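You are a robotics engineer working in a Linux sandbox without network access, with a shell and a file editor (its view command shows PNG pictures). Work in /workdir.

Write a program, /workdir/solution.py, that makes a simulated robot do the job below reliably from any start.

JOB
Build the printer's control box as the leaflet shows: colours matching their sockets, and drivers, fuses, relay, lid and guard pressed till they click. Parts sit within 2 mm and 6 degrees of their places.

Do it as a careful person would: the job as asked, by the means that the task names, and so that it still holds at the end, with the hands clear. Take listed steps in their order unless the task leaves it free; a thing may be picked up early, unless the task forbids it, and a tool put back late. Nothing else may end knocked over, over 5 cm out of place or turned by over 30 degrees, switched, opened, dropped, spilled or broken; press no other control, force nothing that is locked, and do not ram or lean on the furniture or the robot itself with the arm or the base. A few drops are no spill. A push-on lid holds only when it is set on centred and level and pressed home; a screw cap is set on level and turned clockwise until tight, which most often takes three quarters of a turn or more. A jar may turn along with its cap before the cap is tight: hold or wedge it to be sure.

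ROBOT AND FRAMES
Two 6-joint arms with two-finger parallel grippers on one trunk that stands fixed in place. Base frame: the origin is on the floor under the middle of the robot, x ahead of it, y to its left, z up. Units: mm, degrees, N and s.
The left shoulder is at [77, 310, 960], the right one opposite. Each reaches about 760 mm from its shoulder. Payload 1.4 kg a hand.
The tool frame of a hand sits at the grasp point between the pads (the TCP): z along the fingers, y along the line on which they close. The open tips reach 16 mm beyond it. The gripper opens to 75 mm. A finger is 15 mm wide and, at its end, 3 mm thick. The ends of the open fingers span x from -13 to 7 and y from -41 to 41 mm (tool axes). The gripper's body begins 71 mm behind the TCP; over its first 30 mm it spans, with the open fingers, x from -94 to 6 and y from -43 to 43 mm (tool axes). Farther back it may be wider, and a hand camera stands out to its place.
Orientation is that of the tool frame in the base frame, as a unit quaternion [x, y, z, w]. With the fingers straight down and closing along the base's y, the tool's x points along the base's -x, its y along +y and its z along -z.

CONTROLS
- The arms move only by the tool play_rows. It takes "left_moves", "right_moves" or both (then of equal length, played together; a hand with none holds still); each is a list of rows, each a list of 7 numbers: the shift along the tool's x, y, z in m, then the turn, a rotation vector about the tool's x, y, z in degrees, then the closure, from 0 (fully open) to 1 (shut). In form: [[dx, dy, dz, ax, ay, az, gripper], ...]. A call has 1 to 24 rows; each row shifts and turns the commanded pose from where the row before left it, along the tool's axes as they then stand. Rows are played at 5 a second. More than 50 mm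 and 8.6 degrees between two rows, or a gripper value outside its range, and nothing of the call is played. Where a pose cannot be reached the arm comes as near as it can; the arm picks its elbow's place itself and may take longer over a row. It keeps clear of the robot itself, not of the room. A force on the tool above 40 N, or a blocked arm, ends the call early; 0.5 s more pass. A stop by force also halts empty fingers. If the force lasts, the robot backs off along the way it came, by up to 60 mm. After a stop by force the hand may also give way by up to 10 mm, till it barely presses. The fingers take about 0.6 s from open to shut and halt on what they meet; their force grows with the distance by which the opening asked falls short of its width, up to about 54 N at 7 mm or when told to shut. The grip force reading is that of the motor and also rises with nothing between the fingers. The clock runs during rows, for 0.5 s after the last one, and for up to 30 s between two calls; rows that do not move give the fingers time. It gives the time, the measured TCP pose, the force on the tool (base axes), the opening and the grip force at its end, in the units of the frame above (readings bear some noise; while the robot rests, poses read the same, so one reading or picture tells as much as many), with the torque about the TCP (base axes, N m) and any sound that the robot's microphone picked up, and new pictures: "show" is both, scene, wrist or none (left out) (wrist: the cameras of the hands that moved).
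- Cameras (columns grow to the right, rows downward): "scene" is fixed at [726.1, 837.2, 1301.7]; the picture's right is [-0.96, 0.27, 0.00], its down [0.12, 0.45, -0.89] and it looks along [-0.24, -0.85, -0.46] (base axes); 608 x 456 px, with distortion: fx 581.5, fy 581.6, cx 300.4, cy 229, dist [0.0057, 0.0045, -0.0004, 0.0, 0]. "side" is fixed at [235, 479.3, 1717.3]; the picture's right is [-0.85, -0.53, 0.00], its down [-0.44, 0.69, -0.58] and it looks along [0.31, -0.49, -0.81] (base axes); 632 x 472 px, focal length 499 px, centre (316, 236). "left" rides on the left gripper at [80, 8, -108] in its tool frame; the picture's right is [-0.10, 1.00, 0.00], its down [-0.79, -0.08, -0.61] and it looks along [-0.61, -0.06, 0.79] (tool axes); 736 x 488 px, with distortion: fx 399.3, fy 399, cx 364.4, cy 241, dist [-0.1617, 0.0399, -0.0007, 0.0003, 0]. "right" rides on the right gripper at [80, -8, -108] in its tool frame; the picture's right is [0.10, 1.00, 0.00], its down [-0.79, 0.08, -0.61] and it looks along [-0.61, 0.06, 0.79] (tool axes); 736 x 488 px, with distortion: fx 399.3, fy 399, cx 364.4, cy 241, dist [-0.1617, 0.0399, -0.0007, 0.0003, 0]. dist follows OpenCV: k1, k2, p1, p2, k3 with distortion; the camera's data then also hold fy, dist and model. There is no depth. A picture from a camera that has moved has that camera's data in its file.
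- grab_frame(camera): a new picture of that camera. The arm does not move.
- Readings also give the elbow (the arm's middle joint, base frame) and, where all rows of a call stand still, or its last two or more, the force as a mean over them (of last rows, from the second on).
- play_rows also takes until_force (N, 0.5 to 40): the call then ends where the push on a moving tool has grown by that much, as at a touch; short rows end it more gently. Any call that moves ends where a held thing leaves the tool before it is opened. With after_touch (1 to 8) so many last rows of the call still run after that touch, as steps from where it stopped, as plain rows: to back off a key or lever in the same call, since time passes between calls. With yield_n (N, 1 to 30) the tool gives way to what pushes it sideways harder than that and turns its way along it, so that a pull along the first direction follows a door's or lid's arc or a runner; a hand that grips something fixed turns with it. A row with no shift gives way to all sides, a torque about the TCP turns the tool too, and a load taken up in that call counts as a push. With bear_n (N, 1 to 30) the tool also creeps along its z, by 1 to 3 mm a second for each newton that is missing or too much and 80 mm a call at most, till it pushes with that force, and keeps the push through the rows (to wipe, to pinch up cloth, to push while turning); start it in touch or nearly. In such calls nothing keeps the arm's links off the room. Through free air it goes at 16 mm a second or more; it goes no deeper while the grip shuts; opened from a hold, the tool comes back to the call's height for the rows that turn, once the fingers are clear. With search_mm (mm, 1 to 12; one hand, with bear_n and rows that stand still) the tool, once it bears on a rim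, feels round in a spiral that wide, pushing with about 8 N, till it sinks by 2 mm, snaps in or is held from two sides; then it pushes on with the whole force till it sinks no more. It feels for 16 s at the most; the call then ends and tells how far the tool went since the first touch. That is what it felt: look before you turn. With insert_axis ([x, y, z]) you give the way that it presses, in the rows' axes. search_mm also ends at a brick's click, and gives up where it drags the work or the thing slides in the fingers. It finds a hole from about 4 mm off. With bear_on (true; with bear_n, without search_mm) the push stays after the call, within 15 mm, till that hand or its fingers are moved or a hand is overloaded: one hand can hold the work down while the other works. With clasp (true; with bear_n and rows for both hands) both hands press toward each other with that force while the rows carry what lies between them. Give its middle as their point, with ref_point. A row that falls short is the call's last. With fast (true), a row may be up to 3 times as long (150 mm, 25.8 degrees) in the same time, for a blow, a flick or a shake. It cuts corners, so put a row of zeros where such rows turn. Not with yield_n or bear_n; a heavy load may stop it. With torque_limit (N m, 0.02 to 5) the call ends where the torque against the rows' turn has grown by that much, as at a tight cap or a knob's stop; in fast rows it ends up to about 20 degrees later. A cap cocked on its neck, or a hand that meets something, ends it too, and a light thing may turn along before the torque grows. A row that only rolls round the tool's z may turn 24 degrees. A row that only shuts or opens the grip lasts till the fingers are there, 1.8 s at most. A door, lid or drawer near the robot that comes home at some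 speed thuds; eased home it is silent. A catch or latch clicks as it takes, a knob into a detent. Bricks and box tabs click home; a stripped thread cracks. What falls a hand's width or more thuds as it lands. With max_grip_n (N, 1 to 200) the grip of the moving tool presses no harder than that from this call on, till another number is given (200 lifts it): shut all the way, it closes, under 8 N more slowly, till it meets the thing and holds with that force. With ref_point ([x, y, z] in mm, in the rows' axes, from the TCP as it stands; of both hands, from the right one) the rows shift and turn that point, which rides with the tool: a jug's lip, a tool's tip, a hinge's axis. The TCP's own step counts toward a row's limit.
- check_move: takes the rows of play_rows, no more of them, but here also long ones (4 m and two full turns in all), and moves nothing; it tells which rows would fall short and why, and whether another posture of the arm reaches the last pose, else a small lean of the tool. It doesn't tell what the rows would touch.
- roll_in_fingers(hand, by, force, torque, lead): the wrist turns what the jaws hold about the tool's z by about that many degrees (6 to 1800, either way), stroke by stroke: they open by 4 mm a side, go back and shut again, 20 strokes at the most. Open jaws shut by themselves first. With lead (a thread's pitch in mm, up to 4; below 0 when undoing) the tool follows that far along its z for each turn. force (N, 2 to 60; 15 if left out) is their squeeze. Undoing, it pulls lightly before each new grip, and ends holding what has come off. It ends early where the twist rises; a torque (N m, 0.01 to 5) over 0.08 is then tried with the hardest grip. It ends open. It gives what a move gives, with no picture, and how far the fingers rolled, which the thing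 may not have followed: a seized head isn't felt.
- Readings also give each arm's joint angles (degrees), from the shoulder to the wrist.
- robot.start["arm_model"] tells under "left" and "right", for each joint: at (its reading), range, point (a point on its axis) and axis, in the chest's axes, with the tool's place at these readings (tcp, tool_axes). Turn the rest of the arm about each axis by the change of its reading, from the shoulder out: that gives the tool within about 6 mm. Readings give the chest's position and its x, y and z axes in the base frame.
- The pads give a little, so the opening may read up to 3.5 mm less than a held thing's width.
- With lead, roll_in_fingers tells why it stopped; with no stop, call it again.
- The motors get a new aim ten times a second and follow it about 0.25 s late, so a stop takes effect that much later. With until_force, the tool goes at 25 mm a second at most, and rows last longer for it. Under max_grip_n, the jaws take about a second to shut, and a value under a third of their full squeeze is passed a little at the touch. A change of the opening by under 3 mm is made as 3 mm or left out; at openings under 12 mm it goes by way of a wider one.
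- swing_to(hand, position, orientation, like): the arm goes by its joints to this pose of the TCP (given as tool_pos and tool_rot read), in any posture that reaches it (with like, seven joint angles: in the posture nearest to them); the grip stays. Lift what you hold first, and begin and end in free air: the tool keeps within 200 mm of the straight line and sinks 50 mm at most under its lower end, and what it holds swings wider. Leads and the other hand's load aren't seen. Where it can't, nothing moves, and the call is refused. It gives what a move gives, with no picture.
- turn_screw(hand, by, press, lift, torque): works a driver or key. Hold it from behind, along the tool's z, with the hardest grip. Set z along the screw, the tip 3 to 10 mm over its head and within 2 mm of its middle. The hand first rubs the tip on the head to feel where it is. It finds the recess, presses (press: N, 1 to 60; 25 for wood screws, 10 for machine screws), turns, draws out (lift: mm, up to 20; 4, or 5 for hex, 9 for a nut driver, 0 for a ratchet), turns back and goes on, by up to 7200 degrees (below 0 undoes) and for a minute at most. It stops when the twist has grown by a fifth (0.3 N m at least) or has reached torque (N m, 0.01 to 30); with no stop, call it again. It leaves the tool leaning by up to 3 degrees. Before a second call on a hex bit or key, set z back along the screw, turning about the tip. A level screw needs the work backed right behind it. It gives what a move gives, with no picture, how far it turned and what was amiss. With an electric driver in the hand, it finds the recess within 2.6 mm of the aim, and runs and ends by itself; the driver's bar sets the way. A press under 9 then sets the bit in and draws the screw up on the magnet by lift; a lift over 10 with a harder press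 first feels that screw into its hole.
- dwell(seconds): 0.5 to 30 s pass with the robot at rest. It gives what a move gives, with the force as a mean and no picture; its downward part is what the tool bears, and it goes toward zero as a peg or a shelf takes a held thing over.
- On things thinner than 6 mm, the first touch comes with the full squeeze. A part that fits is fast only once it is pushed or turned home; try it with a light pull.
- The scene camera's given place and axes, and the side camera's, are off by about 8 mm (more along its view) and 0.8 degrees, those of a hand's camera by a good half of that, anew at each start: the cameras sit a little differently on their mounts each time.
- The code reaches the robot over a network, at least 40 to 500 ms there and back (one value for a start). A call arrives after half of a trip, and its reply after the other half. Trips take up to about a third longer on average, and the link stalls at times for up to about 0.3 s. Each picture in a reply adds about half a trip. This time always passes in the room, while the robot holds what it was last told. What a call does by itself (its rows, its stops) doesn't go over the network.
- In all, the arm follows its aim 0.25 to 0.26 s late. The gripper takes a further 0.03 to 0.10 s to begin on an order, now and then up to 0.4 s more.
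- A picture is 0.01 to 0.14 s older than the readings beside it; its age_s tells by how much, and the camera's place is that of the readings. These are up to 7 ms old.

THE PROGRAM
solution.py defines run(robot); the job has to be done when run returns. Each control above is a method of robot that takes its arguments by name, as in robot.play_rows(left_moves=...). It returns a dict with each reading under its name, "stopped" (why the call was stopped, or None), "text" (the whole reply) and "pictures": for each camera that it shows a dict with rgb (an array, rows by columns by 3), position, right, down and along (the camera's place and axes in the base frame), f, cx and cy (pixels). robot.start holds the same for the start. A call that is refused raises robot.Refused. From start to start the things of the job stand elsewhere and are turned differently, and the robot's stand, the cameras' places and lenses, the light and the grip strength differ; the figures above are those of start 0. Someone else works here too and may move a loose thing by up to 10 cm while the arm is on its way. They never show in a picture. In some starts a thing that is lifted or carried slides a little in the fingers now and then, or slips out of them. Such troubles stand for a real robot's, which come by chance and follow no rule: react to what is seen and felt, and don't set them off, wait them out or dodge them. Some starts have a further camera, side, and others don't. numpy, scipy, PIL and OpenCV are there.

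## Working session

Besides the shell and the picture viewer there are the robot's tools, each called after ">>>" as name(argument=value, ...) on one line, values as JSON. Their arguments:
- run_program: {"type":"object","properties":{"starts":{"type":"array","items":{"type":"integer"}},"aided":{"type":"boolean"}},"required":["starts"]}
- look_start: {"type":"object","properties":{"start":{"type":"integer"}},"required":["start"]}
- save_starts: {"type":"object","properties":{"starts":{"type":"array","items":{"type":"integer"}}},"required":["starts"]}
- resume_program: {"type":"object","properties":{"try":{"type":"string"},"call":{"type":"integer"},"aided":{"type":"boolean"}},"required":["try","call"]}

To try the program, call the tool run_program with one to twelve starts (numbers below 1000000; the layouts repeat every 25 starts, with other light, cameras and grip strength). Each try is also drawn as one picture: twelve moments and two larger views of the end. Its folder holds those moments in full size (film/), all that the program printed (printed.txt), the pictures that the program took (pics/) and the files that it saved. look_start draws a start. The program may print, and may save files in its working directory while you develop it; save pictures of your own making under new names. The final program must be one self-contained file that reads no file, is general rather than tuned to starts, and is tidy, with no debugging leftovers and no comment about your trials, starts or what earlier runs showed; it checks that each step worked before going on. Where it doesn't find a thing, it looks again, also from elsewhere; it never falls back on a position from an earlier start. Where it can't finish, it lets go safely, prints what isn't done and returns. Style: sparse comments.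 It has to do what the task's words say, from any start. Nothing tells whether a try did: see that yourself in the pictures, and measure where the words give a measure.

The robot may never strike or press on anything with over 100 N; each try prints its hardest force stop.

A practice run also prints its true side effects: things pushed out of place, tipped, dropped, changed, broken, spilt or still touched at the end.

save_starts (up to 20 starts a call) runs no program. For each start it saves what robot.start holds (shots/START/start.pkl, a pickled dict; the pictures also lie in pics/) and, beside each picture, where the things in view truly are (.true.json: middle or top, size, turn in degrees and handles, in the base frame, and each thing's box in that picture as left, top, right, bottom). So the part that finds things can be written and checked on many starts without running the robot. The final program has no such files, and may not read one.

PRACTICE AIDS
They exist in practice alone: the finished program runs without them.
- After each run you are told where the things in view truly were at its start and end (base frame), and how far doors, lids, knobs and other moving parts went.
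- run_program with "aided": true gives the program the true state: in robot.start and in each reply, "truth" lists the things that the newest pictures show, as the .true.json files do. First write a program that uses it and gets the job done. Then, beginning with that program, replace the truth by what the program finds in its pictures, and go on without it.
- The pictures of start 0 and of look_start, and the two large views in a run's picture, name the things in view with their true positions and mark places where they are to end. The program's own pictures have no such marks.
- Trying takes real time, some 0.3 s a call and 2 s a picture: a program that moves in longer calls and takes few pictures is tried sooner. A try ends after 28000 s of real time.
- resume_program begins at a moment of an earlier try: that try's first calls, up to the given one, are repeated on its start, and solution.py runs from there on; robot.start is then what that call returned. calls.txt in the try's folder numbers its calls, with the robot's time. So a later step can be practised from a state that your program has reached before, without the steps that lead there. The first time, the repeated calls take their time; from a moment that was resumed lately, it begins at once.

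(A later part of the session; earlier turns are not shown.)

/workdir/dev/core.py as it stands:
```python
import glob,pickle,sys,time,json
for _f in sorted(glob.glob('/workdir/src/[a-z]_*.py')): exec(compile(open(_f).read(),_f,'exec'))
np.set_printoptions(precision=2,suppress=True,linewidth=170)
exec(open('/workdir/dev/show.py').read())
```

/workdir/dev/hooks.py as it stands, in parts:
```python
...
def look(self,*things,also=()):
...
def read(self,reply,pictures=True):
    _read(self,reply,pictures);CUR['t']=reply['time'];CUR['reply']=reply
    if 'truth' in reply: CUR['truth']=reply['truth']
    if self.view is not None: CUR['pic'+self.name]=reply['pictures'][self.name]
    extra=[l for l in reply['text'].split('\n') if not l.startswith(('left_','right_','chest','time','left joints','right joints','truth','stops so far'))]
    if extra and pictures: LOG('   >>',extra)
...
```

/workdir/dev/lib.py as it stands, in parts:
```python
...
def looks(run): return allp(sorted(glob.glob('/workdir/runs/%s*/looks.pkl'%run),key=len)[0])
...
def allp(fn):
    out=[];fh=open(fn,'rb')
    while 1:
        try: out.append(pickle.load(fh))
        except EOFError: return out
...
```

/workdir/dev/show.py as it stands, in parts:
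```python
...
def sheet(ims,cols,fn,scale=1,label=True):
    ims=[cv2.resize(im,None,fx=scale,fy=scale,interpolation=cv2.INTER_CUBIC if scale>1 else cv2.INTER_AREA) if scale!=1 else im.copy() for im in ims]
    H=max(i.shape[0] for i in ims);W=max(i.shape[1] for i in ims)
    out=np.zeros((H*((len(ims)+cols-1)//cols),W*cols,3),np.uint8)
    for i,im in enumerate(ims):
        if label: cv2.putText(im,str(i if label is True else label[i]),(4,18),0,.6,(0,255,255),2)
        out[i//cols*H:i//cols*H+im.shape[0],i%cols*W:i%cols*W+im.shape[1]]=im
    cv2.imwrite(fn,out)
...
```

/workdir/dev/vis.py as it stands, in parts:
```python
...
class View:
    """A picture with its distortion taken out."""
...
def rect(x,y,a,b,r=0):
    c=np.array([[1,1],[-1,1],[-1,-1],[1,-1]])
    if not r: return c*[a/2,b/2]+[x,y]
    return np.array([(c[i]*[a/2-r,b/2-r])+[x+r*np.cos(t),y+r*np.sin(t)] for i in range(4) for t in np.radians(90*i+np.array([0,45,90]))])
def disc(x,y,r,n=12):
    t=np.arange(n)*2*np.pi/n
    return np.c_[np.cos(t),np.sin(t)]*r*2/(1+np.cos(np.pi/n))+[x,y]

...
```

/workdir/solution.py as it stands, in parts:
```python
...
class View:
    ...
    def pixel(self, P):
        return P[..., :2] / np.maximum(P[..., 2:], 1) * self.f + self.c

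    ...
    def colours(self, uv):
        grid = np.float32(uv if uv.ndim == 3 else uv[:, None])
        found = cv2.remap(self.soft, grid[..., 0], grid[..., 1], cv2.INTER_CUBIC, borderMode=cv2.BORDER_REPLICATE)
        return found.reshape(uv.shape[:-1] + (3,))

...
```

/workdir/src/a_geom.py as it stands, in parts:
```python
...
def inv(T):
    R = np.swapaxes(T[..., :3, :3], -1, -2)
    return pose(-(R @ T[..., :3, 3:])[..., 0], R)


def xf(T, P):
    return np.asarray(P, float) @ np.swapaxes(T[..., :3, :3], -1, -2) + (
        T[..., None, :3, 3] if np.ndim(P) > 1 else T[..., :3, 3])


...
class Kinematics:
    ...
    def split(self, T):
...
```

View /workdir/v/a.png

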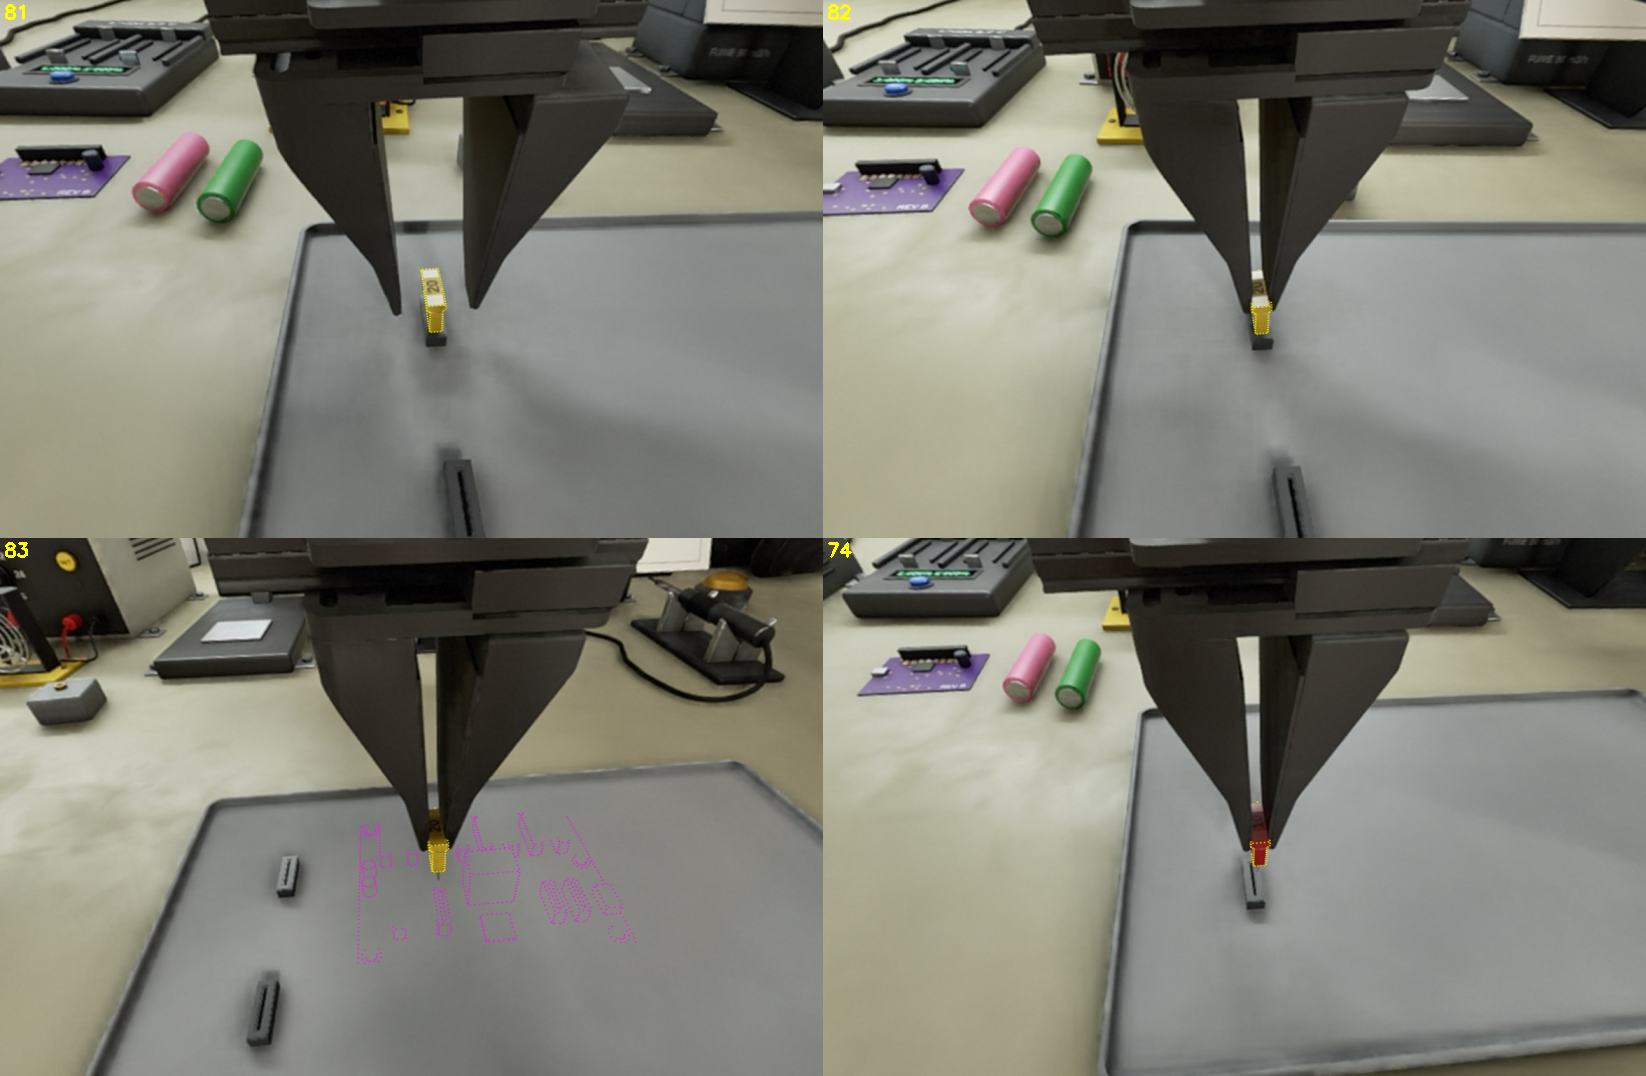

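```bash
cd /workdir && cat src/c_parts.py; sed -n 1,279p src/b_vision.py
```

```text
# ---------------------------------------------------------------- the parts, z up from their lowest point

PEGS = ((-49.5, -35.5), (49.5, -35.5), (-49.5, 35.5), (49.5, 4))
PINS = tuple(itertools.product((-16, 16), repeat=2))
DRIVER_SOCKETS = ((-36, 21), (-12, 21), (12, 21), (36, 21))
FUSE_SOCKETS = {'red fuse': (-38, -20), 'yellow fuse': (-20, -20)}
RELAY_SOCKET = (32, -20)
SOCKET_TOP = 9.1


def board_model():
    def strip(x, y, length, colour):
        return [prism(rect(x, y, 4.65, length), 1.6, SOCKET_TOP, colour, .5 if colour == BLACK else 1),
                mark(rect(x, y, 1.5, length - 3.1), SOCKET_TOP, DARK)]

    solids = [prism(rect(0, 0, 109.55, 81.6, 2), 0, 1.6, GREEN), prism(rect(2, -9, 20, 12.9), 1.6, 21.3, DARK, .5),
              prism(rect(2, -28, 12, 12), 1.6, 2.9, BLACK), prism(rect(50.8, -20, 6.7, 12), 1.6, 6.4, STEEL)]
    solids += [prism(disc(-50, y, 2.9), 1.6, 8.6, STEEL, .3) for y in (6, -4)]
    for x, y in PEGS:
        solids += [mark(disc(x, y, 3.95), 1.6, GOLD), mark(disc(x, y, 2.3), 1.6, DARK, 2)]
    for x, y in DRIVER_SOCKETS:
        solids += strip(x - 6.35, y, 22, RED) + strip(x + 6.35, y, 22, BLACK)
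    for (x, y), colour in zip(FUSE_SOCKETS.values(), (RED, YELLOW)):
        solids += strip(x, y, 18.5, colour)
    for dx in (-5, 5):
        solids += strip(RELAY_SOCKET[0] + dx, RELAY_SOCKET[1], 16.5, BLUE)
    return Model(solids, 2)


def case_model():
    solids, outer = [prism(rect(0, 0, 123.6, 95.7, .6), 2.7, 6.5, BLUE)], rect(0, 0, 123.8, 95.9, 3)
    for s in (1, -1):
        solids += [prism(s * outer[:6], 6.5, 22, BLUE), prism(rect(s * 60.4, 0, 3, 89.9), 6.5, 22, BLUE)]
    for x, y in PEGS:
        solids += [prism(disc(x, y, 3.9), 6.5, 11.2, BLUE), peg(x, y, 1.85, 11.2, 18.3, BLUE)]
    return Model(solids, 2)


def driver_model():
    solids = [prism(rect(0, 0, 15.2, 20.3), 8.6, 10.4, WHITE), mark(rect(-6.75, 0, 1.7, 19), 10.4, RED),
              prism(rect(0, 0, 11.95, 12.85), 10.4, 12.4, BLUE)]
    for x, colour in ((-6.35, RED), (6.35, BLACK)):
        solids += [prism(rect(x, 0, 2.5, 20.3), 6.15, 8.6, colour), prism(rect(x, 0, .1, 18.4), 0, 6.15, GREY, 0)]
    return Model(solids + [prism(rect(x, 0, 1.15, 12.85), 12.4, 22.1, BLUE) for x in (-5.4, -1.8, 1.8, 5.4)], 1.2)


def fuse_model(colour, bare=False):
    """A fuse with its blades bare, or hidden in its holder."""
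    body = [prism(rect(0, 0, 6.3, 18.75), 16.9, 19.5, colour), prism(rect(0, 0, 4.25, 18.75), 6.65, 16.9, colour)]
    if bare:
        return Model(body + [prism(rect(0, y, .6, 5.2), 0, 6.65, STEEL) for y in (-5, 5)], 1.2)
    return Model(body + [prism(rect(0, 0, .6, 14), 0, 6.65, BLACK, 0)], 1.2)


def relay_model():
    blades = [prism(rect(x, y, .8, 4), 0, 6.5, GREY) for x in (-5.1, 5.1) for y in (-4.1, 4.1)]
    return Model([prism(rect(0, 0, 15.15, 19), 6.5, 22.5, BLUE)] + blades, 1.2)


def lid_model():
    return Model([prism(rect(0, 0, 124, 96, 2.5), 5, 29, ORANGE), prism(rect(0, 0, 52, 52, 3.5), 29, 38.9, ORANGE),
                  prism(rect(0, 0, 117, 89), 0, 5, ORANGE, 0), mark(disc(0, 0, 18, 24), 38.9, RUST)]
                 + [peg(x, y, 1.4, 38.9, 55.5, STEEL) for x, y in PINS], 2)


def fan_model():
    return Model([prism(rect(0, 0, 40, 40, 2.6), .3, 10, BLACK), mark(disc(0, 0, 18.7, 24), 10, DARK, 1, .5),
                  mark(disc(0, 0, 7.6, 24), 10, (130, 130, 130), 2)]
                 + [mark(disc(x, y, 1.8, 10), 10, DARK) for x, y in PINS], 1.6)


def guard_model():
    rings = ((18, SHADE), (12.5, WHITE), (10.5, SHADE), (5, WHITE))
    return Model([prism(rect(0, 0, 40, 40, 2.6), .3, 8.7, WHITE), mark(rect(0, 0, 38, 2), 8.7, WHITE, 5),
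                  mark(rect(0, 0, 2, 38), 8.7, WHITE, 6)]
                 + [mark(disc(0, 0, r, 24), 8.7, colour, k + 1) for k, (r, colour) in enumerate(rings)]
                 + [mark(disc(x, y, 1.75, 10), 8.7, SHADE) for x, y in PINS], 1.6)


def tray_model():
    rims = [rect(0, s * 97.5, 330, 5) for s in (1, -1)] + [rect(s * 162.5, 0, 5, 190) for s in (1, -1)]
    model = Model([prism(rect(0, 0, 329, 199), 0, 4, SLATE, 0)] + [prism(rim, 0, 9, SLATE) for rim in rims], 4, True)
    model.weight *= (np.abs(model.P[:, :2]) > [164.9, 99.9]).any(1) & (np.abs(model.P[:, :2]) < [155, 90]).any(1)
    return model


def finger_solids(side, opening, pad):
    """One finger in the tool's frame, grown by pad."""
    def section(z, front, back, thick):
        return [(front + pad, -pad, z), (front + pad, thick + pad, z), (back - pad, -pad, z), (back - pad, 2.8 + pad, z)]

    tip, kink = section(16 + pad, 5, -4.9, 2.8), section(-10.2, 4.5, -32.7, 7.9)
    root = section(-45, 4.5, -88, 22.4) + section(-32, 4.5, -60, 17) + (section(-64, 4.5, -88, 24) if pad else [])
    return [((np.array(P) + [0, opening / 2, 0]) * [1, side, 1], BLACK, 0 if pad else 1) for P in (tip + kink, kink + root)]


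def finger_outline(opening):
    model = Model(finger_solids(1, opening, 0) + finger_solids(-1, opening, 0), outline_only=True)
    model.weight *= (model.P[:, 2] > -4) | (model.P[:, 2] > -40) & (model.P[:, 0] > 3)
    return model


def hand_model(opening):
    return Model(finger_solids(1, opening, .7) + finger_solids(-1, opening, .7)
                 + [prism(rect(-43, 0, 102, opening + 70), -130, -57, BLACK, 0)])


def hand_points():
    """Points on the lower side of a hand, and the way that each goes as it opens."""
    edge = np.array([(4.5, 24, -45), (4.5, 8, -10), (5, 2.8, 16), (-5, 2.8, 16), (-32.7, 2.8, -10.2), (-60, 6, -27),
                     (-88, 24, -33)])
    edge = np.vstack([np.linspace(a, b, n) for a, b, n in zip(edge, edge[1:], (6, 8, 4, 12, 7, 5))])
    finger = np.vstack([edge, edge * [1, 0, 1]])
    body = np.mgrid[-94:8:7j, -55:55:7j, -57:-57:1j].reshape(3, -1).T
    camera = np.mgrid[-17:17:3j, -26:26:5j, -17:17:2j].reshape(3, -1).T @ spin(1, 37.6) + [80, 0, -108]
    sides = np.repeat([.5, -.5, 0], [len(finger), len(finger), len(body) + len(camera)])
    return np.vstack([finger, finger * [1, -1, 1], body, camera]), np.outer(sides, [0, 1, 0])
# ---------------------------------------------------------------- edge models and pictures

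GREEN, RED, YELLOW, BLUE = (20, 85, 35), (190, 40, 40), (215, 185, 50), (30, 75, 185)
ORANGE, RUST, GOLD, STEEL = (225, 100, 30), (120, 45, 10), (200, 170, 100), (170, 165, 160)
WHITE, SHADE, BLACK, DARK, SLATE = (185, 180, 170), (70, 68, 62), (25, 25, 25), (5, 5, 5), (100, 100, 150)
GREY = (115, 115, 110)


class View:
    """A picture with its distortion and some of its blur taken out; an edge of the height faint counts half."""
    maps = {}

    def __init__(self, picture):
        h, w = picture['rgb'].shape[:2]
        dist = np.array(picture.get('dist', np.zeros(5)), float)
        pad = np.array((64, 32) if dist[0] < -.05 else (0, 0))
        self.f = f = float(picture['f'])
        self.c = pad + [picture['cx'], picture['cy']]
        self.size = (int(w + 2 * pad[0]), int(h + 2 * pad[1]))
        key = (f, *self.c, *self.size, *dist)
        if key not in self.maps:
            K = np.array([[f, 0, picture['cx'] - .5], [0, picture.get('fy', f), picture['cy'] - .5], [0, 0, 1]])
            N = np.array([[f, 0, self.c[0]], [0, f, self.c[1]], [0, 0, 1]])
            x, y = cv2.initUndistortRectifyMap(K, dist, None, N, self.size, cv2.CV_32FC1)
            self.maps[key] = x, y, (x > 2) & (x < w - 3) & (y > 2) & (y < h - 3)
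        x, y, self.valid = self.maps[key]
        self.image = cv2.remap(picture['rgb'].astype(np.float32), x, y, cv2.INTER_CUBIC,
                               borderMode=cv2.BORDER_REPLICATE)
        self.soft = cv2.GaussianBlur(self.image, (0, 0), .6)
        fine, coarse = (np.percentile(np.hypot(*np.gradient(cv2.GaussianBlur(np.float32(picture['rgb'].mean(2)), (0, 0), s))), 99)
                        for s in (.6, 2))
        self.soft += np.clip(5.2 - 2.5 * fine / coarse, 0, 1.5) * (self.soft - cv2.GaussianBlur(self.soft, (0, 0), 1.5))
        self.faint = np.clip(.42 * coarse, 5, 8)
        axes = np.c_[picture['right'], picture['down'], picture['along']]
        self.given = pose(picture['position'], Rotation.from_matrix(axes).as_matrix())
        self.slopes = {}

    def even(self):
        """The picture with light and shade divided out, in which faint tints stand out."""
        view, image = copy.copy(self), cv2.GaussianBlur(self.image, (0, 0), 1.2)
        view.image = view.soft = 500 * chroma(image) / (image.mean(2, keepdims=True) + 10)
        view.slopes, view.faint = {}, 8
        return view

    def pixel(self, P):
        return P[..., :2] / np.maximum(P[..., 2:], 1) * self.f + self.c

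    def ray(self, uv):
        uv = (np.asarray(uv, float) - self.c) / self.f
        return unit(np.concatenate([uv, np.ones(uv.shape[:-1] + (1,))], -1))

    def colours(self, uv):
        grid = np.float32(uv if uv.ndim == 3 else uv[:, None])
        found = cv2.remap(self.soft, grid[..., 0], grid[..., 1], cv2.INTER_CUBIC, borderMode=cv2.BORDER_REPLICATE)
        return found.reshape(uv.shape[:-1] + (3,))

    def shows(self, P):
        i = np.rint(np.clip(self.pixel(P), -1, self.size)).astype(int)
        inside = (P[..., 2] > 20) & (i >= 0).all(-1) & (i < self.size).all(-1)
        return inside & self.valid[i[..., 1] % self.size[1], i[..., 0] % self.size[0]]

    def slope(self, blur):
        if blur not in self.slopes:
            image = cv2.GaussianBlur(self.image, (0, 0), .9 * blur)
            gain = self.valid[..., None] * np.float32(blur / 2)
            self.slopes[blur] = [cv2.Sobel(image, -1, *order, ksize=1) * gain for order in ((1, 0), (0, 1))]
        return self.slopes[blur]


def rect(x, y, a, b, r=0):
    corners = np.array([[1, 1], [-1, 1], [-1, -1], [1, -1]]) * [a / 2 - r, b / 2 - r] + [x, y]
    if not r:
        return corners
    t = np.radians(np.add.outer(90 * np.arange(4), [0, 45, 90])).ravel()
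    return np.repeat(corners, 3, 0) + r * np.c_[np.cos(t), np.sin(t)]


def disc(x, y, r, n=12):
    t = np.arange(n) * 2 * np.pi / n
    return np.c_[np.cos(t), np.sin(t)] * r * 2 / (1 + np.cos(np.pi / n)) + [x, y]


def prism(outline, z0, z1, colour, weight=1):
    return np.vstack([np.c_[outline, np.full(len(outline), z)] for z in (z0, z1)]), colour, weight


def peg(x, y, r, z0, z1, colour):
    shank = prism(disc(x, y, r, 8), z0, z1 - r, colour)[0]
    return np.vstack([shank, np.c_[disc(x, y, r / 3, 8), np.full(8, z1)]]), colour, 1


def mark(outline, z, colour, layer=1, weight=1):
    return prism(outline, z - .01, z + .004 * layer, colour, weight)


class Model:
    """Convex solids (corners, colour, weight of the edges) with points along their edges."""

    def __init__(self, solids, step=1.5, outline_only=False):
        self.solids, self.planes, self.mates, points = solids, [], [], []
        for k, (corners, colour, weight) in enumerate(solids):
            hull = ConvexHull(corners)
            self.planes.append(hull.equations[np.unique(hull.equations.round(6), axis=0, return_index=True)[1]])
            thin = np.ptp(corners, axis=0).min() < .1
            for i, near in enumerate(hull.neighbors if weight else ()):
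                for side, j in enumerate(near):
                    m, n = hull.equations[[i, j], :3]
                    if j < i or m @ n > .9999 or thin and max(m[2], n[2]) < .9:
                        continue
                    a, b = corners[np.delete(hull.simplices[i], side)]
                    length = np.linalg.norm(b - a)
                    count = max(1, round(length / step))
                    rounded = outline_only or m @ n > .5
                    points += [np.r_[a + (b - a) * (t + .5) / count, (b - a) / length, m, n, k, rounded,
                                     weight * min(1, length / count / step)] for t in range(count) if length > .5]
        points = np.reshape(points, (-1, 15))
        self.P, self.tangent, self.face_a, self.face_b = np.split(points[:, :12], 4, 1)
        self.owner, self.rounded, self.weight = points[:, 12].astype(int), points[:, 13] > 0, points[:, 14]
        self.colours = np.array([s[1] for s in solids] + [GREY], float)
        self.middles = np.array([s[0].mean(0) for s in solids])
        self.radii = np.array([np.linalg.norm(s[0] - s[0].mean(0), axis=1).max() for s in solids])
        corners = np.vstack([s[0] for s in solids])
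        self.corners = corners[ConvexHull(corners).vertices]
        self.feet = self.corners[self.corners[:, 2] < corners[:, 2].min() + .5]
        self.centre, self.half = (corners.min(0) + corners.max(0)) / 2, np.ptp(corners, axis=0) / 2

    def cast(self, T, rays):
        """First hits of the camera's rays with the model at T: range, solid and face normal."""
        eye, rays = inv(T)[:3, 3], rays @ T[:3, :3]
        far, who, normal = np.full(len(rays), 1e9), np.full(len(rays), -1), np.zeros(rays.shape)
        m = self.middles - eye
        near = (rays @ m.T) ** 2 > (m * m).sum(1) - self.radii ** 2
        for k in np.flatnonzero(near.any(0)):
            i, planes = np.flatnonzero(near[:, k]), self.planes[k]
            rate = rays[i] @ planes[:, :3].T + 1e-12
            t = -(planes[:, :3] @ eye + planes[:, 3]) / rate
            entry = np.where(rate < 0, t, -1e9)
            first = entry.max(1)
            hit = (first < np.where(rate > 0, t, 1e9).min(1)) & (first < far[i]) & (first > 0)
            far[i[hit]], who[i[hit]], normal[i[hit]] = first[hit], k, planes[entry.argmax(1)[hit], :3]
        return far, who, normal

    def hits(self, T, rays, others):
        """As cast, with the colours; other things, and mates that move along with it, count as solid -2."""
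        far, who, normal = self.cast(T, rays)
        colour = self.colours[who]
        for model, place in [*others, *((model, T @ place) for model, place in self.mates)]:
            far2, who2, _ = model.cast(place, rays)
            front = far2 < far
            far[front], who[front], colour[front] = far2[front], -2, model.colours[who2[front]]
        return far, who, normal, colour

    def edges(self, view, T, others=()):
        """The edge points that show with the model at T in the camera's frame."""
        sight = self.P - inv(T)[:3, 3]
        a, b = (sight * self.face_a).sum(1) < 0, (sight * self.face_b).sum(1) < 0
        C = xf(T, self.P)
        i = np.flatnonzero(np.where(self.rounded, a != b, a | b) & (self.weight > 0) & view.shows(C))
        C, along = C[i], self.tangent[i] @ T[:3, :3].T
        side = np.cross(unit(C), along)
        length = np.linalg.norm(side, axis=1)
        side = unit(side) * .2
        hit = self.hits(T, unit(np.vstack([C + side, C - side])), others)
        far, who, normal, colour = (np.stack(np.split(x, 2)) for x in hit)
        far -= np.linalg.norm(C, axis=1)
        mine = who == self.owner[i]
        alike = (colour[0] == colour[1]).all(1)
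        same = alike & (who >= 0).all(0)
        ok = (mine & (np.abs(far) < 2.5)).any(0) & ~(~mine & (far < -1)).any(0) & (length > .3)
        ok &= ~(same & ((normal[0] * normal[1]).sum(1) > .9) & (np.abs(far[0] - far[1]) < 2.5))
        found = dict(i=i, P=self.P[i], n=unit(side[:, :2]), step=colour[0] - colour[1], known=(who != -1).all(0),
                     w=self.weight[i] * length * np.where(same, .5, 1 - .7 * (alike & (who == -2).any(0))))
        return {k: v[ok] for k, v in found.items()}

    def surface(self, view, T, others=(), n=26):
        """A grid over the model's patch of the picture: seen colours, the model's colours and solids."""
        uv = view.pixel(xf(T, self.corners))
        low, high = np.maximum(uv.min(0) - 3, 0), np.minimum(uv.max(0) + 3, view.size)
        uv = np.stack(np.meshgrid(*np.linspace(low, high, n).T), -1).reshape(-1, 2)
        rays = view.ray(uv)
        _, who, _, colour = self.hits(T, rays, others)
        return view.colours(uv), colour, np.where(view.shows(rays * 100), who, -2)


def chroma(colour):
    return colour - colour.mean(-1, keepdims=True)


def likeness(seen, colour):
    """From 0 to 1, how far seen colours have the hue of a strong colour, in shade or in glare."""
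    c, least = chroma(seen), .27 if colour == YELLOW else .15
    same_hue = np.clip((unit(c) @ unit(chroma(np.array(colour, float))) - .85) / .08, 0, 1)
    return same_hue * np.clip((np.linalg.norm(c, axis=-1) / (seen.max(-1) + 15) - least) / .15, 0, 1)


def agreement(view, model, T, others, hues=(BLUE, RED, YELLOW, GREEN, ORANGE)):
    """From 0 to 1, how well the model's strong colours cover those in the picture; glare tells nothing."""
    seen, colour, who = model.surface(view, T, others, 40)
    telling, shares = (who > -2) & (seen.mean(-1) < 210), []
    for hue in set(hues) & {solid[1] for solid in model.solids}:
        a, b = likeness(seen, hue)[telling], (colour == hue).all(1)[telling]
        shares.append((np.minimum(a, b).sum() + 3) / (np.maximum(a, b).sum() + 3))
    return np.mean(shares) if shares else 1.


def response(slope, edges):
    """How well colour slopes (points, samples, 3) suit the colour steps of the edge points."""
    step = edges['step']
    light, hue = step.mean(1), chroma(step)
    size = np.sqrt((slope * slope).sum(2))
    coloured = np.minimum(size, np.maximum(np.einsum('nsc,nc->ns', slope, unit(hue)), 0) * 2.5)
    shaded = np.maximum(slope.sum(2) * np.sign(light)[:, None], 0) * .57
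    return np.where((np.linalg.norm(hue, axis=1) > 35)[:, None], coloured,
                    np.where(((np.abs(light) > 45) & edges['known'])[:, None], shaded, size))


def find_edges(view, edges, uv, reach):
    """Where each edge truly lies, within reach pixels across it, and how clear it is."""
    s = np.arange(-reach - 1.5, reach + 1.6, .5)
    profile = view.colours(uv[:, None] + edges['n'][:, None] * s[:, None])
    r = response(profile[:, 2:] - profile[:, :-2], edges)
    s, m = s[2:-2], r[:, 1:-1]
    merit = ((m >= r[:, :-2]) & (m > r[:, 2:])) * m / (m + 15) * np.exp(-(s / reach) ** 2)
    k, j = np.arange(len(uv)), merit.argmax(1)
    a, b, c = r[k, j], r[k, j + 1], r[k, j + 2]
    shift = s[j] + np.clip(.25 * (a - c) / np.minimum(a - 2 * b + c, -1e-6), -.25, .25)
    light = profile.mean(2)
    before, after = light[k, j], light[k, j + 4]
    shift += .25 * (after - before) / (after + before + 10)  # blur in linear light widens what is bright
    return uv + edges['n'] * shift[:, None], (merit[k, j] > 0) * b * b / (b * b + view.faint ** 2)


class Fit:
    """A model's pose in the camera's frame, refined from a guess; prior is the information about centre."""

    def __init__(self, view, model, guess, centre, prior, others=(), reaches=(4, 2.5, 1.5)):
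        self.T, self.H, self.score, self.seen, self.edges = guess, np.zeros((6, 6)), 0., 0., None
        for k, reach in enumerate(reaches):
            if k in (0, len(reaches) - 1) or reach > 3:
                e = model.edges(view, self.T, others)
            if len(e['i']) < 15:
                return
            goal, clear = find_edges(view, e, view.pixel(xf(self.T, e['P'])), reach)
            for width in (.6, .4, .3, .3):
                C = xf(self.T, e['P'])
                miss = ((goal - view.pixel(C)) * e['n']).sum(1)
                w = e['w'] * clear / (1 + (miss / (reach * width)) ** 2) ** 2
                g = (np.c_[e['n'], -(e['n'] * C[:, :2]).sum(1) / C[:, 2]] * (view.f / C[:, 2:])) @ self.T[:3, :3]
                J = np.c_[g, np.cross(e['P'], g)]
                H = 2 * (J * w[:, None]).T @ J
                pull = 2 * J.T @ (w * miss) - prior @ untwist(inv(centre) @ self.T)
                self.T = self.T @ twist(np.linalg.solve(H + prior, pull))
        good = clear * np.exp(-.5 * (miss / .6) ** 2)
        self.H, self.seen, self.score = H, e['w'].sum(), good @ e['w'] / e['w'].sum()
        self.edges = dict(e, good=good, miss=miss, J=J, used=w)
        offset = untwist(inv(centre) @ self.T)
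        self.surprise = offset @ prior @ offset


def sweep(view, model, T, span, others=(), blur=1):
    """The best sideways shift of the model within span pixels: score and pose."""
    e = model.edges(view, T, others)
    if len(e['i']) < 15:
        return 0., T
    pick = np.linspace(0, len(e['i']) - 1, min(160, len(e['i']))).astype(int)
    e = {k: v[pick] for k, v in e.items()}
    steps = np.arange(-(span // blur), span // blur + 1) * blur
    shifts = np.stack(np.meshgrid(steps, steps), -1).reshape(-1, 2).astype(int)
    uv = np.rint(view.pixel(xf(T, e['P']))).astype(int)
    x, y = (np.clip(uv[:, k, None] + shifts[:, k], 0, view.size[k] - 1) for k in (0, 1))
    gx, gy = (g.reshape(-1, 3).take(y * view.size[0] + x, 0) for g in view.slope(blur))
    nx, ny = np.float32(e['n']).T[:, :, None, None]
    across = gy * nx - gx * ny
    r = np.maximum(response(gx * nx + gy * ny, e) - np.sqrt((across * across).sum(2)), 0)
    scores = e['w'] @ (r / (r + 6)) / e['w'].sum()
    middle = xf(T, e['P'].mean(0))
    moved = view.ray(view.pixel(middle) + shifts[scores.argmax()])
    return scores.max(), pose(R=rot(np.cross(unit(middle), moved))) @ T
```

```bash
cd /workdir && cat > dev/t68.py <<'E'
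exec(open('/workdir/dev/lib.py').read())
import re,sys
def shade(view,C,T,slack):
    side=np.sign(xf(inv(T),C[:3,3])[1])
    P=np.mgrid[-12:12.1,-12:12.1,4:5].T[0]+[0,side*9,0]
    light=cv2.blur(view.colours(view.pixel(xf(inv(C)@T,P))).mean(2),(3,3))
    return light[12-slack:13+slack,12-slack:13+slack].min()/np.percentile(light,75)
ims=[]
for d in sorted(glob.glob('/workdir/runs/0[234]*_*')):
    run=d.split('/')[-1]
    if run[:3] not in sys.argv[1:]: continue
    txt=open(d+'/log.txt').read()
    hits=re.findall(r'look(\d+) [lr] (\w+ fuse) [^\n]*\n[^\n]*took',txt)
    if not hits: continue
    L=allp(d+'/looks.pkl')
    for n,name in hits:
        n=int(n);l=L[n];v=View(l['pic']);stood=L[n-1]['things'][name][0];now=l['things'][name][0]
        print(run,n,name,'up %.2f rise %.0f'%(stood[2,2],(now-stood)[2,3]),'stay %.2f come %.2f'%(shade(v,l['cam'],stood,2),shade(v,l['cam'],now,1)),(now-stood)[:2,3].round(1))
E
timeout 570 python dev/t68.py 037 040 043 044
```

```text
037_start0 100 red fuse up 1.00 rise 21 stay 0.23 come 0.52 [-0.2 -0.1]
037_start0 121 yellow fuse up 1.00 rise 12 stay 0.39 come 0.25 [-3.8  1. ]
037_start10 71 red fuse up 1.00 rise 21 stay 0.14 come 0.62 [ 0.  -0.3]
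037_start10 79 yellow fuse up 1.00 rise 17 stay 0.14 come 0.86 [-0.9  0.3]
037_start11 73 red fuse up 1.00 rise 22 stay 0.07 come 0.58 [-0.   0.1]
037_start11 82 yellow fuse up 1.00 rise 25 stay 0.22 come 0.83 [1.2 1.1]
037_start12 73 red fuse up 1.00 rise 22 stay 0.06 come 0.56 [1.5 0.6]
037_start12 81 yellow fuse up 1.00 rise 23 stay 0.09 come 0.77 [1.8 0.4]
037_start13 73 red fuse up 1.00 rise 22 stay 0.21 come 0.52 [-0.5  0.1]
037_start13 81 yellow fuse up 1.00 rise 21 stay 0.23 come 0.69 [-0.7  0.5]
037_start15 72 red fuse up 1.00 rise 20 stay 0.45 come 0.68 [-0.8 -0.8]
037_start15 80 yellow fuse up 1.00 rise 20 stay 0.23 come 0.76 [-0.3 -0.8]
037_start16 75 red fuse up 1.00 rise 21 stay 0.17 come 0.57 [-0.2 -0. ]
037_start16 82 yellow fuse up 1.00 rise 22 stay 0.21 come 0.66 [-0.1  0.3]
037_start17 79 red fuse up 1.00 rise 22 stay 0.28 come 0.62 [ 1.9 -0.2]
037_start17 87 yellow fuse up 1.00 rise 19 stay 0.15 come 0.65 [0.7 0.5]
037_start18 69 red fuse up 1.00 rise 20 stay 0.26 come 0.50 [-1.5 -0.1]
037_start18 77 yellow fuse up 1.00 rise 21 stay 0.17 come 0.73 [-0.4  0.4]
037_start9 74 red fuse up 1.00 rise 22 stay 0.15 come 0.47 [-0.5 -0.1]
037_start9 83 yellow fuse up 1.00 rise 23 stay 0.29 come 0.81 [ 0.6 -0.3]
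040_start25 87 red fuse up 1.00 rise 22 stay 0.21 come 0.51 [-1.3  0.3]
040_start25 96 yellow fuse up 1.00 rise 18 stay 0.18 come 0.69 [-1.8 -0.2]
040_start27 75 red fuse up 1.00 rise 20 stay 0.08 come 0.50 [-1.6  0.1]
040_start27 83 yellow fuse up 1.00 rise 22 stay 0.14 come 0.74 [-0.4 -0.2]
040_start28 84 red fuse up 1.00 rise 25 stay 0.15 come 0.56 [-1.1 -0.7]
040_start28 94 yellow fuse up 1.00 rise 25 stay 0.18 come 0.73 [-0.9  0.5]
040_start29 74 red fuse up 1.00 rise 21 stay 0.18 come 0.51 [-2.2 -0.5]
040_start29 83 yellow fuse up 1.00 rise 20 stay 0.15 come 0.62 [-0.3 -0.2]
040_start30 73 red fuse up 1.00 rise 25 stay 0.14 come 0.66 [3.6 2. ]
040_start30 82 yellow fuse up 1.00 rise 19 stay 0.14 come 0.60 [-1.8  0. ]
040_start31 79 red fuse up 1.00 rise 24 stay 0.20 come 0.59 [-0.5  0.3]
040_start31 87 yellow fuse up 1.00 rise 23 stay 0.23 come 0.73 [-0.9  0.1]
040_start32 73 red fuse up 1.00 rise 21 stay 0.14 come 0.53 [-0.4  0.3]
040_start32 85 yellow fuse up 1.00 rise 23 stay 0.12 come 0.85 [0.  0.6]
040_start33 82 red fuse up 1.00 rise 22 stay 0.15 come 0.45 [1.1 0.2]
040_start33 91 yellow fuse up 1.00 rise 20 stay 0.16 come 0.59 [-0.3 -0.2]
040_start34 70 red fuse up 1.00 rise 21 stay 0.27 come 0.43 [-0.6 -0.7]
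040_start34 78 yellow fuse up 1.00 rise 21 stay 0.21 come 0.61 [-0.1  0.1]
040_start35 73 red fuse up 1.00 rise 20 stay 0.19 come 0.48 [-1.3 -0. ]
040_start35 81 yellow fuse up 1.00 rise 17 stay 0.20 come 0.63 [-2.7  0. ]
040_start36 83 red fuse up 1.00 rise 22 stay 0.15 come 0.59 [1.4 0. ]
040_start36 91 yellow fuse up 1.00 rise 22 stay 0.16 come 0.74 [-1.1 -0.7]
043_start26 97 red fuse up 1.00 rise 23 stay 0.10 come 0.57 [ 1.2 -0.1]
043_start26 109 yellow fuse up 1.00 rise 20 stay 0.07 come 0.60 [-1.6 -0. ]
043_start34 71 red fuse up 1.00 rise 22 stay 0.09 come 0.47 [-2.8 -0.4]
043_start34 79 yellow fuse up 1.00 rise 20 stay 0.14 come 0.59 [-2.  -0.3]
043_start37 81 red fuse up 1.00 rise 22 stay 0.01 come 0.37 [-0.1 -0.2]
043_start37 93 yellow fuse up 1.00 rise 21 stay 0.11 come 0.58 [-0.1 -0.3]
043_start38 73 red fuse up 1.00 rise 21 stay 0.23 come 0.55 [-2.3 -0.3]
043_start38 82 yellow fuse up 1.00 rise 22 stay 0.18 come 0.71 [-0.1  0. ]
043_start39 83 red fuse up 1.00 rise 22 stay 0.14 come 0.43 [-0.5  0.5]
043_start39 91 yellow fuse up 1.00 rise 22 stay 0.18 come 0.59 [-1.  -0.5]
043_start40 70 red fuse up 1.00 rise 21 stay 0.37 come 0.58 [-1.  -0.7]
043_start40 78 yellow fuse up 1.00 rise 20 stay 0.27 come 0.62 [-2.5 -1.1]
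043_start41 79 red fuse up 1.00 rise 19 stay 0.46 come 0.58 [-2.5 -0.5]
043_start41 90 yellow fuse up 1.00 rise 23 stay 0.57 come 0.71 [-1.4 -0.5]
043_start42 73 red fuse up 1.00 rise 23 stay 0.20 come 0.49 [-0.7  0.1]
043_start42 83 yellow fuse up 1.00 rise 20 stay 0.19 come 0.65 [-2.4 -1.3]
044_start43 74 red fuse up 1.00 rise 22 stay 0.12 come 0.55 [-0.8 -0.6]
044_start43 82 yellow fuse up 1.00 rise 14 stay 0.18 come 0.24 [-4.9 -0.6]
044_start44 89 red fuse up 1.00 rise 24 stay 0.14 come 0.54 [ 0.7 -0.2]
044_start44 101 yellow fuse up 1.00 rise 20 stay 0.18 come 0.68 [-1.3  0.1]
```

```bash
cd /workdir && cat > dev/t69.py <<'E'
exec(open('/workdir/dev/lib.py').read())
exec(open('/workdir/dev/show.py').read())
ims=[]
for run,n,name in (('044_start43',82,'yellow fuse'),('037_start0',121,'yellow fuse'),('044_start43',74,'red fuse'),('043_start41',90,'yellow fuse'),('043_start37',81,'red fuse'),('040_start35',81,'yellow fuse')):
    L=looks(run);l=L[n];v=View(l['pic']);stood=L[n-1]['things'][name][0];now=l['things'][name][0];C=l['cam']
    c=v.pixel(xf(inv(C),now[:3,3])).astype(int);k=5
    im=cv2.resize(np.uint8(np.clip(v.image[c[1]-55:c[1]+55,c[0]-50:c[0]+50,::-1],0,255)),None,fx=k,fy=k,interpolation=cv2.INTER_CUBIC)
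    for T,col in((stood,(0,255,0)),(now,(0,0,255))):
        for p in np.vstack([np.c_[rect(0,0,6.5,22),[z]*4] for z in (0,6)]):
            u=(v.pixel(xf(inv(C)@T,p))-c+[50,55]+.5)*k;cv2.circle(im,tuple(map(int,u)),3,col,-1)
    ims.append(im)
sheet(ims,3,'/workdir/v/a.png')
E
rm -f v/a.png; python dev/t69.py
```

```text
(no output)
```

View /workdir/v/a.png

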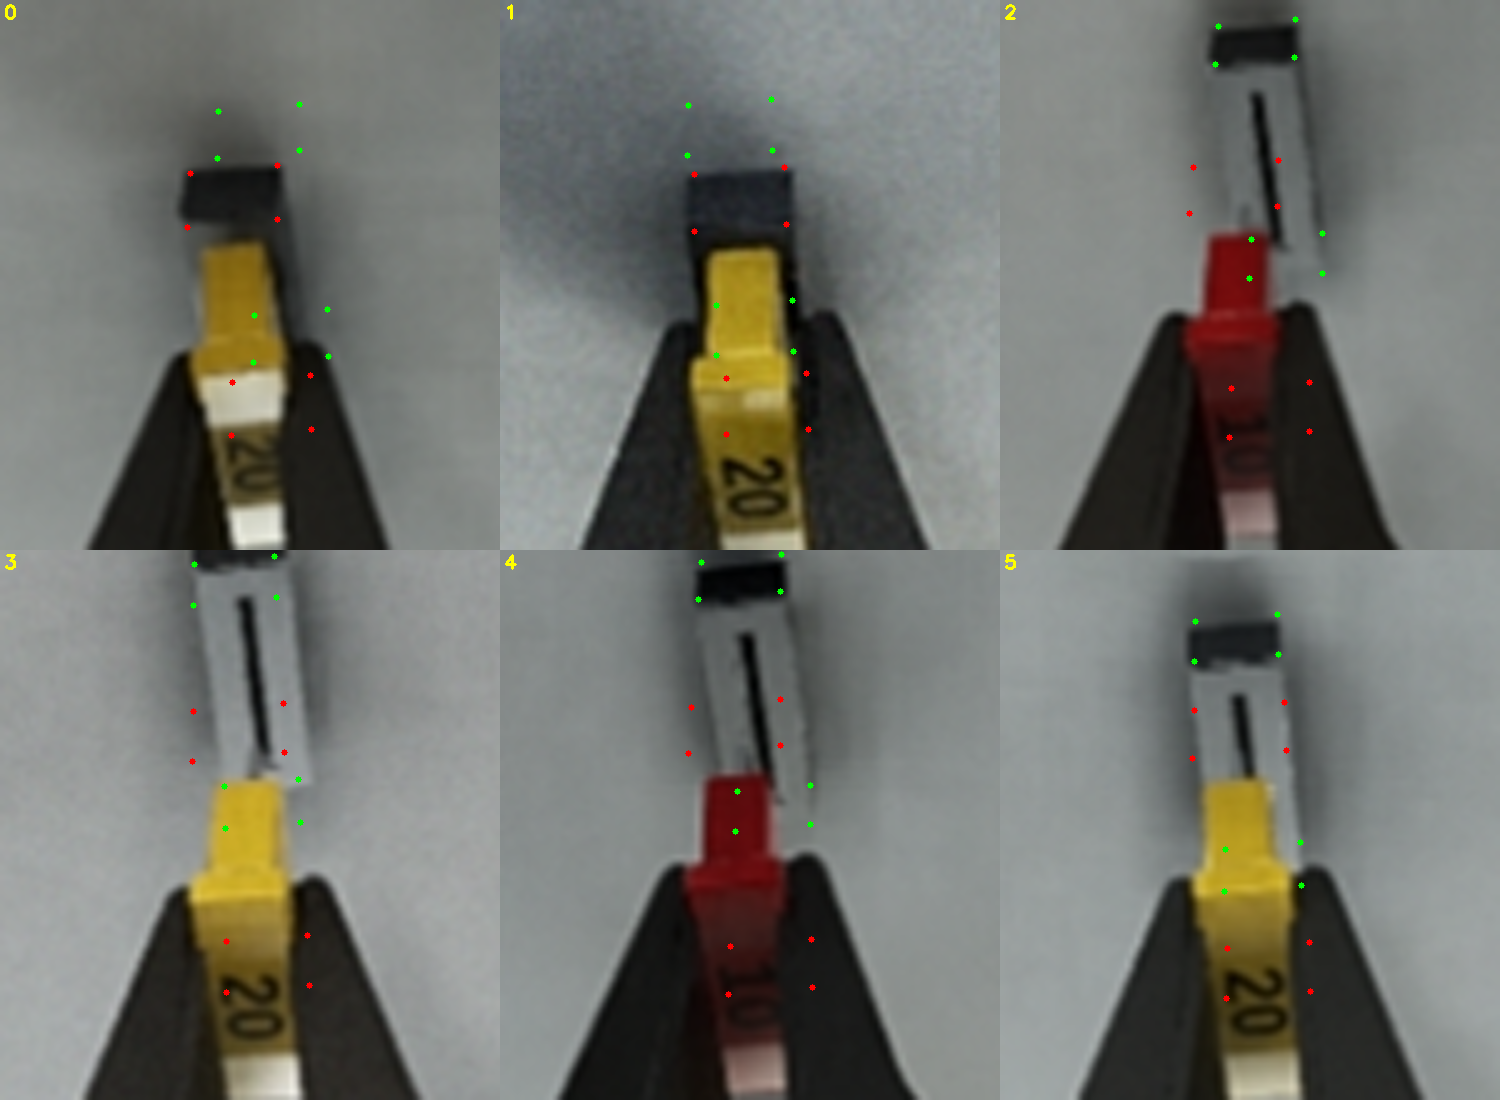

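```bash
cd /workdir && python - <<'E'
s=open('dev/t68.py').read()
a=s.index('def shade');b=s.index('ims=[]')
s=s[:a]+'''def shade(view,C,T,slack):
    eye=xf(inv(T),C[:3,3])[:2]
    P=np.c_[eye/np.abs(eye/[3.2,11]).max()+disc(0,0,1.8),np.full(12,3)]
    return np.median(view.colours(view.pixel(xf(inv(C)@T,P))).mean(1))
'''+s[b:]
s=s.replace("'stay %.2f come %.2f'%(shade(v,l['cam'],stood,2),shade(v,l['cam'],now,1))","'stay %.0f come %.0f ratio %.2f'%(a:=shade(v,l['cam'],stood,2),b:=shade(v,l['cam'],now,1),b/a)")
open('dev/t68.py','w').write(s)
E
timeout 570 python dev/t68.py 028 029 030 037 040 043 044 | sort -k14 -n | awk 'NR<=14{print} END{print NR}'
```

```text
044_start43 82 yellow fuse up 1.00 rise 14 stay 101 come 24 ratio 0.24 [-4.9 -0.6]
037_start0 121 yellow fuse up 1.00 rise 12 stay 99 come 37 ratio 0.37 [-3.8  1. ]
043_start41 90 yellow fuse up 1.00 rise 23 stay 92 come 147 ratio 1.60 [-1.4 -0.5]
043_start41 79 red fuse up 1.00 rise 19 stay 71 come 124 ratio 1.74 [-2.5 -0.5]
029_start24 81 yellow fuse up 1.00 rise 25 stay 83 come 159 ratio 1.91 [ 0.3 -0.5]
028_start11 91 yellow fuse up 1.00 rise 23 stay 59 come 130 ratio 2.21 [-0.5  0.1]
030_start14 83 yellow fuse up 1.00 rise 22 stay 54 come 124 ratio 2.29 [0.1 0.1]
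028_start17 76 red fuse up 1.00 rise 22 stay 48 come 113 ratio 2.35 [ 0.9 -0.1]
037_start17 79 red fuse up 1.00 rise 22 stay 51 come 124 ratio 2.43 [ 1.9 -0.2]
029_start2 76 red fuse up 1.00 rise 24 stay 42 come 104 ratio 2.51 [ 1.5 -0.1]
028_start18 73 red fuse up 1.00 rise 21 stay 40 come 112 ratio 2.82 [-2.1 -0.3]
037_start15 72 red fuse up 1.00 rise 20 stay 45 come 128 ratio 2.84 [-0.8 -0.8]
037_start18 69 red fuse up 1.00 rise 20 stay 36 come 106 ratio 2.96 [-1.5 -0.1]
037_start16 75 red fuse up 1.00 rise 21 stay 35 come 106 ratio 3.06 [-0.2 -0. ]
104
```

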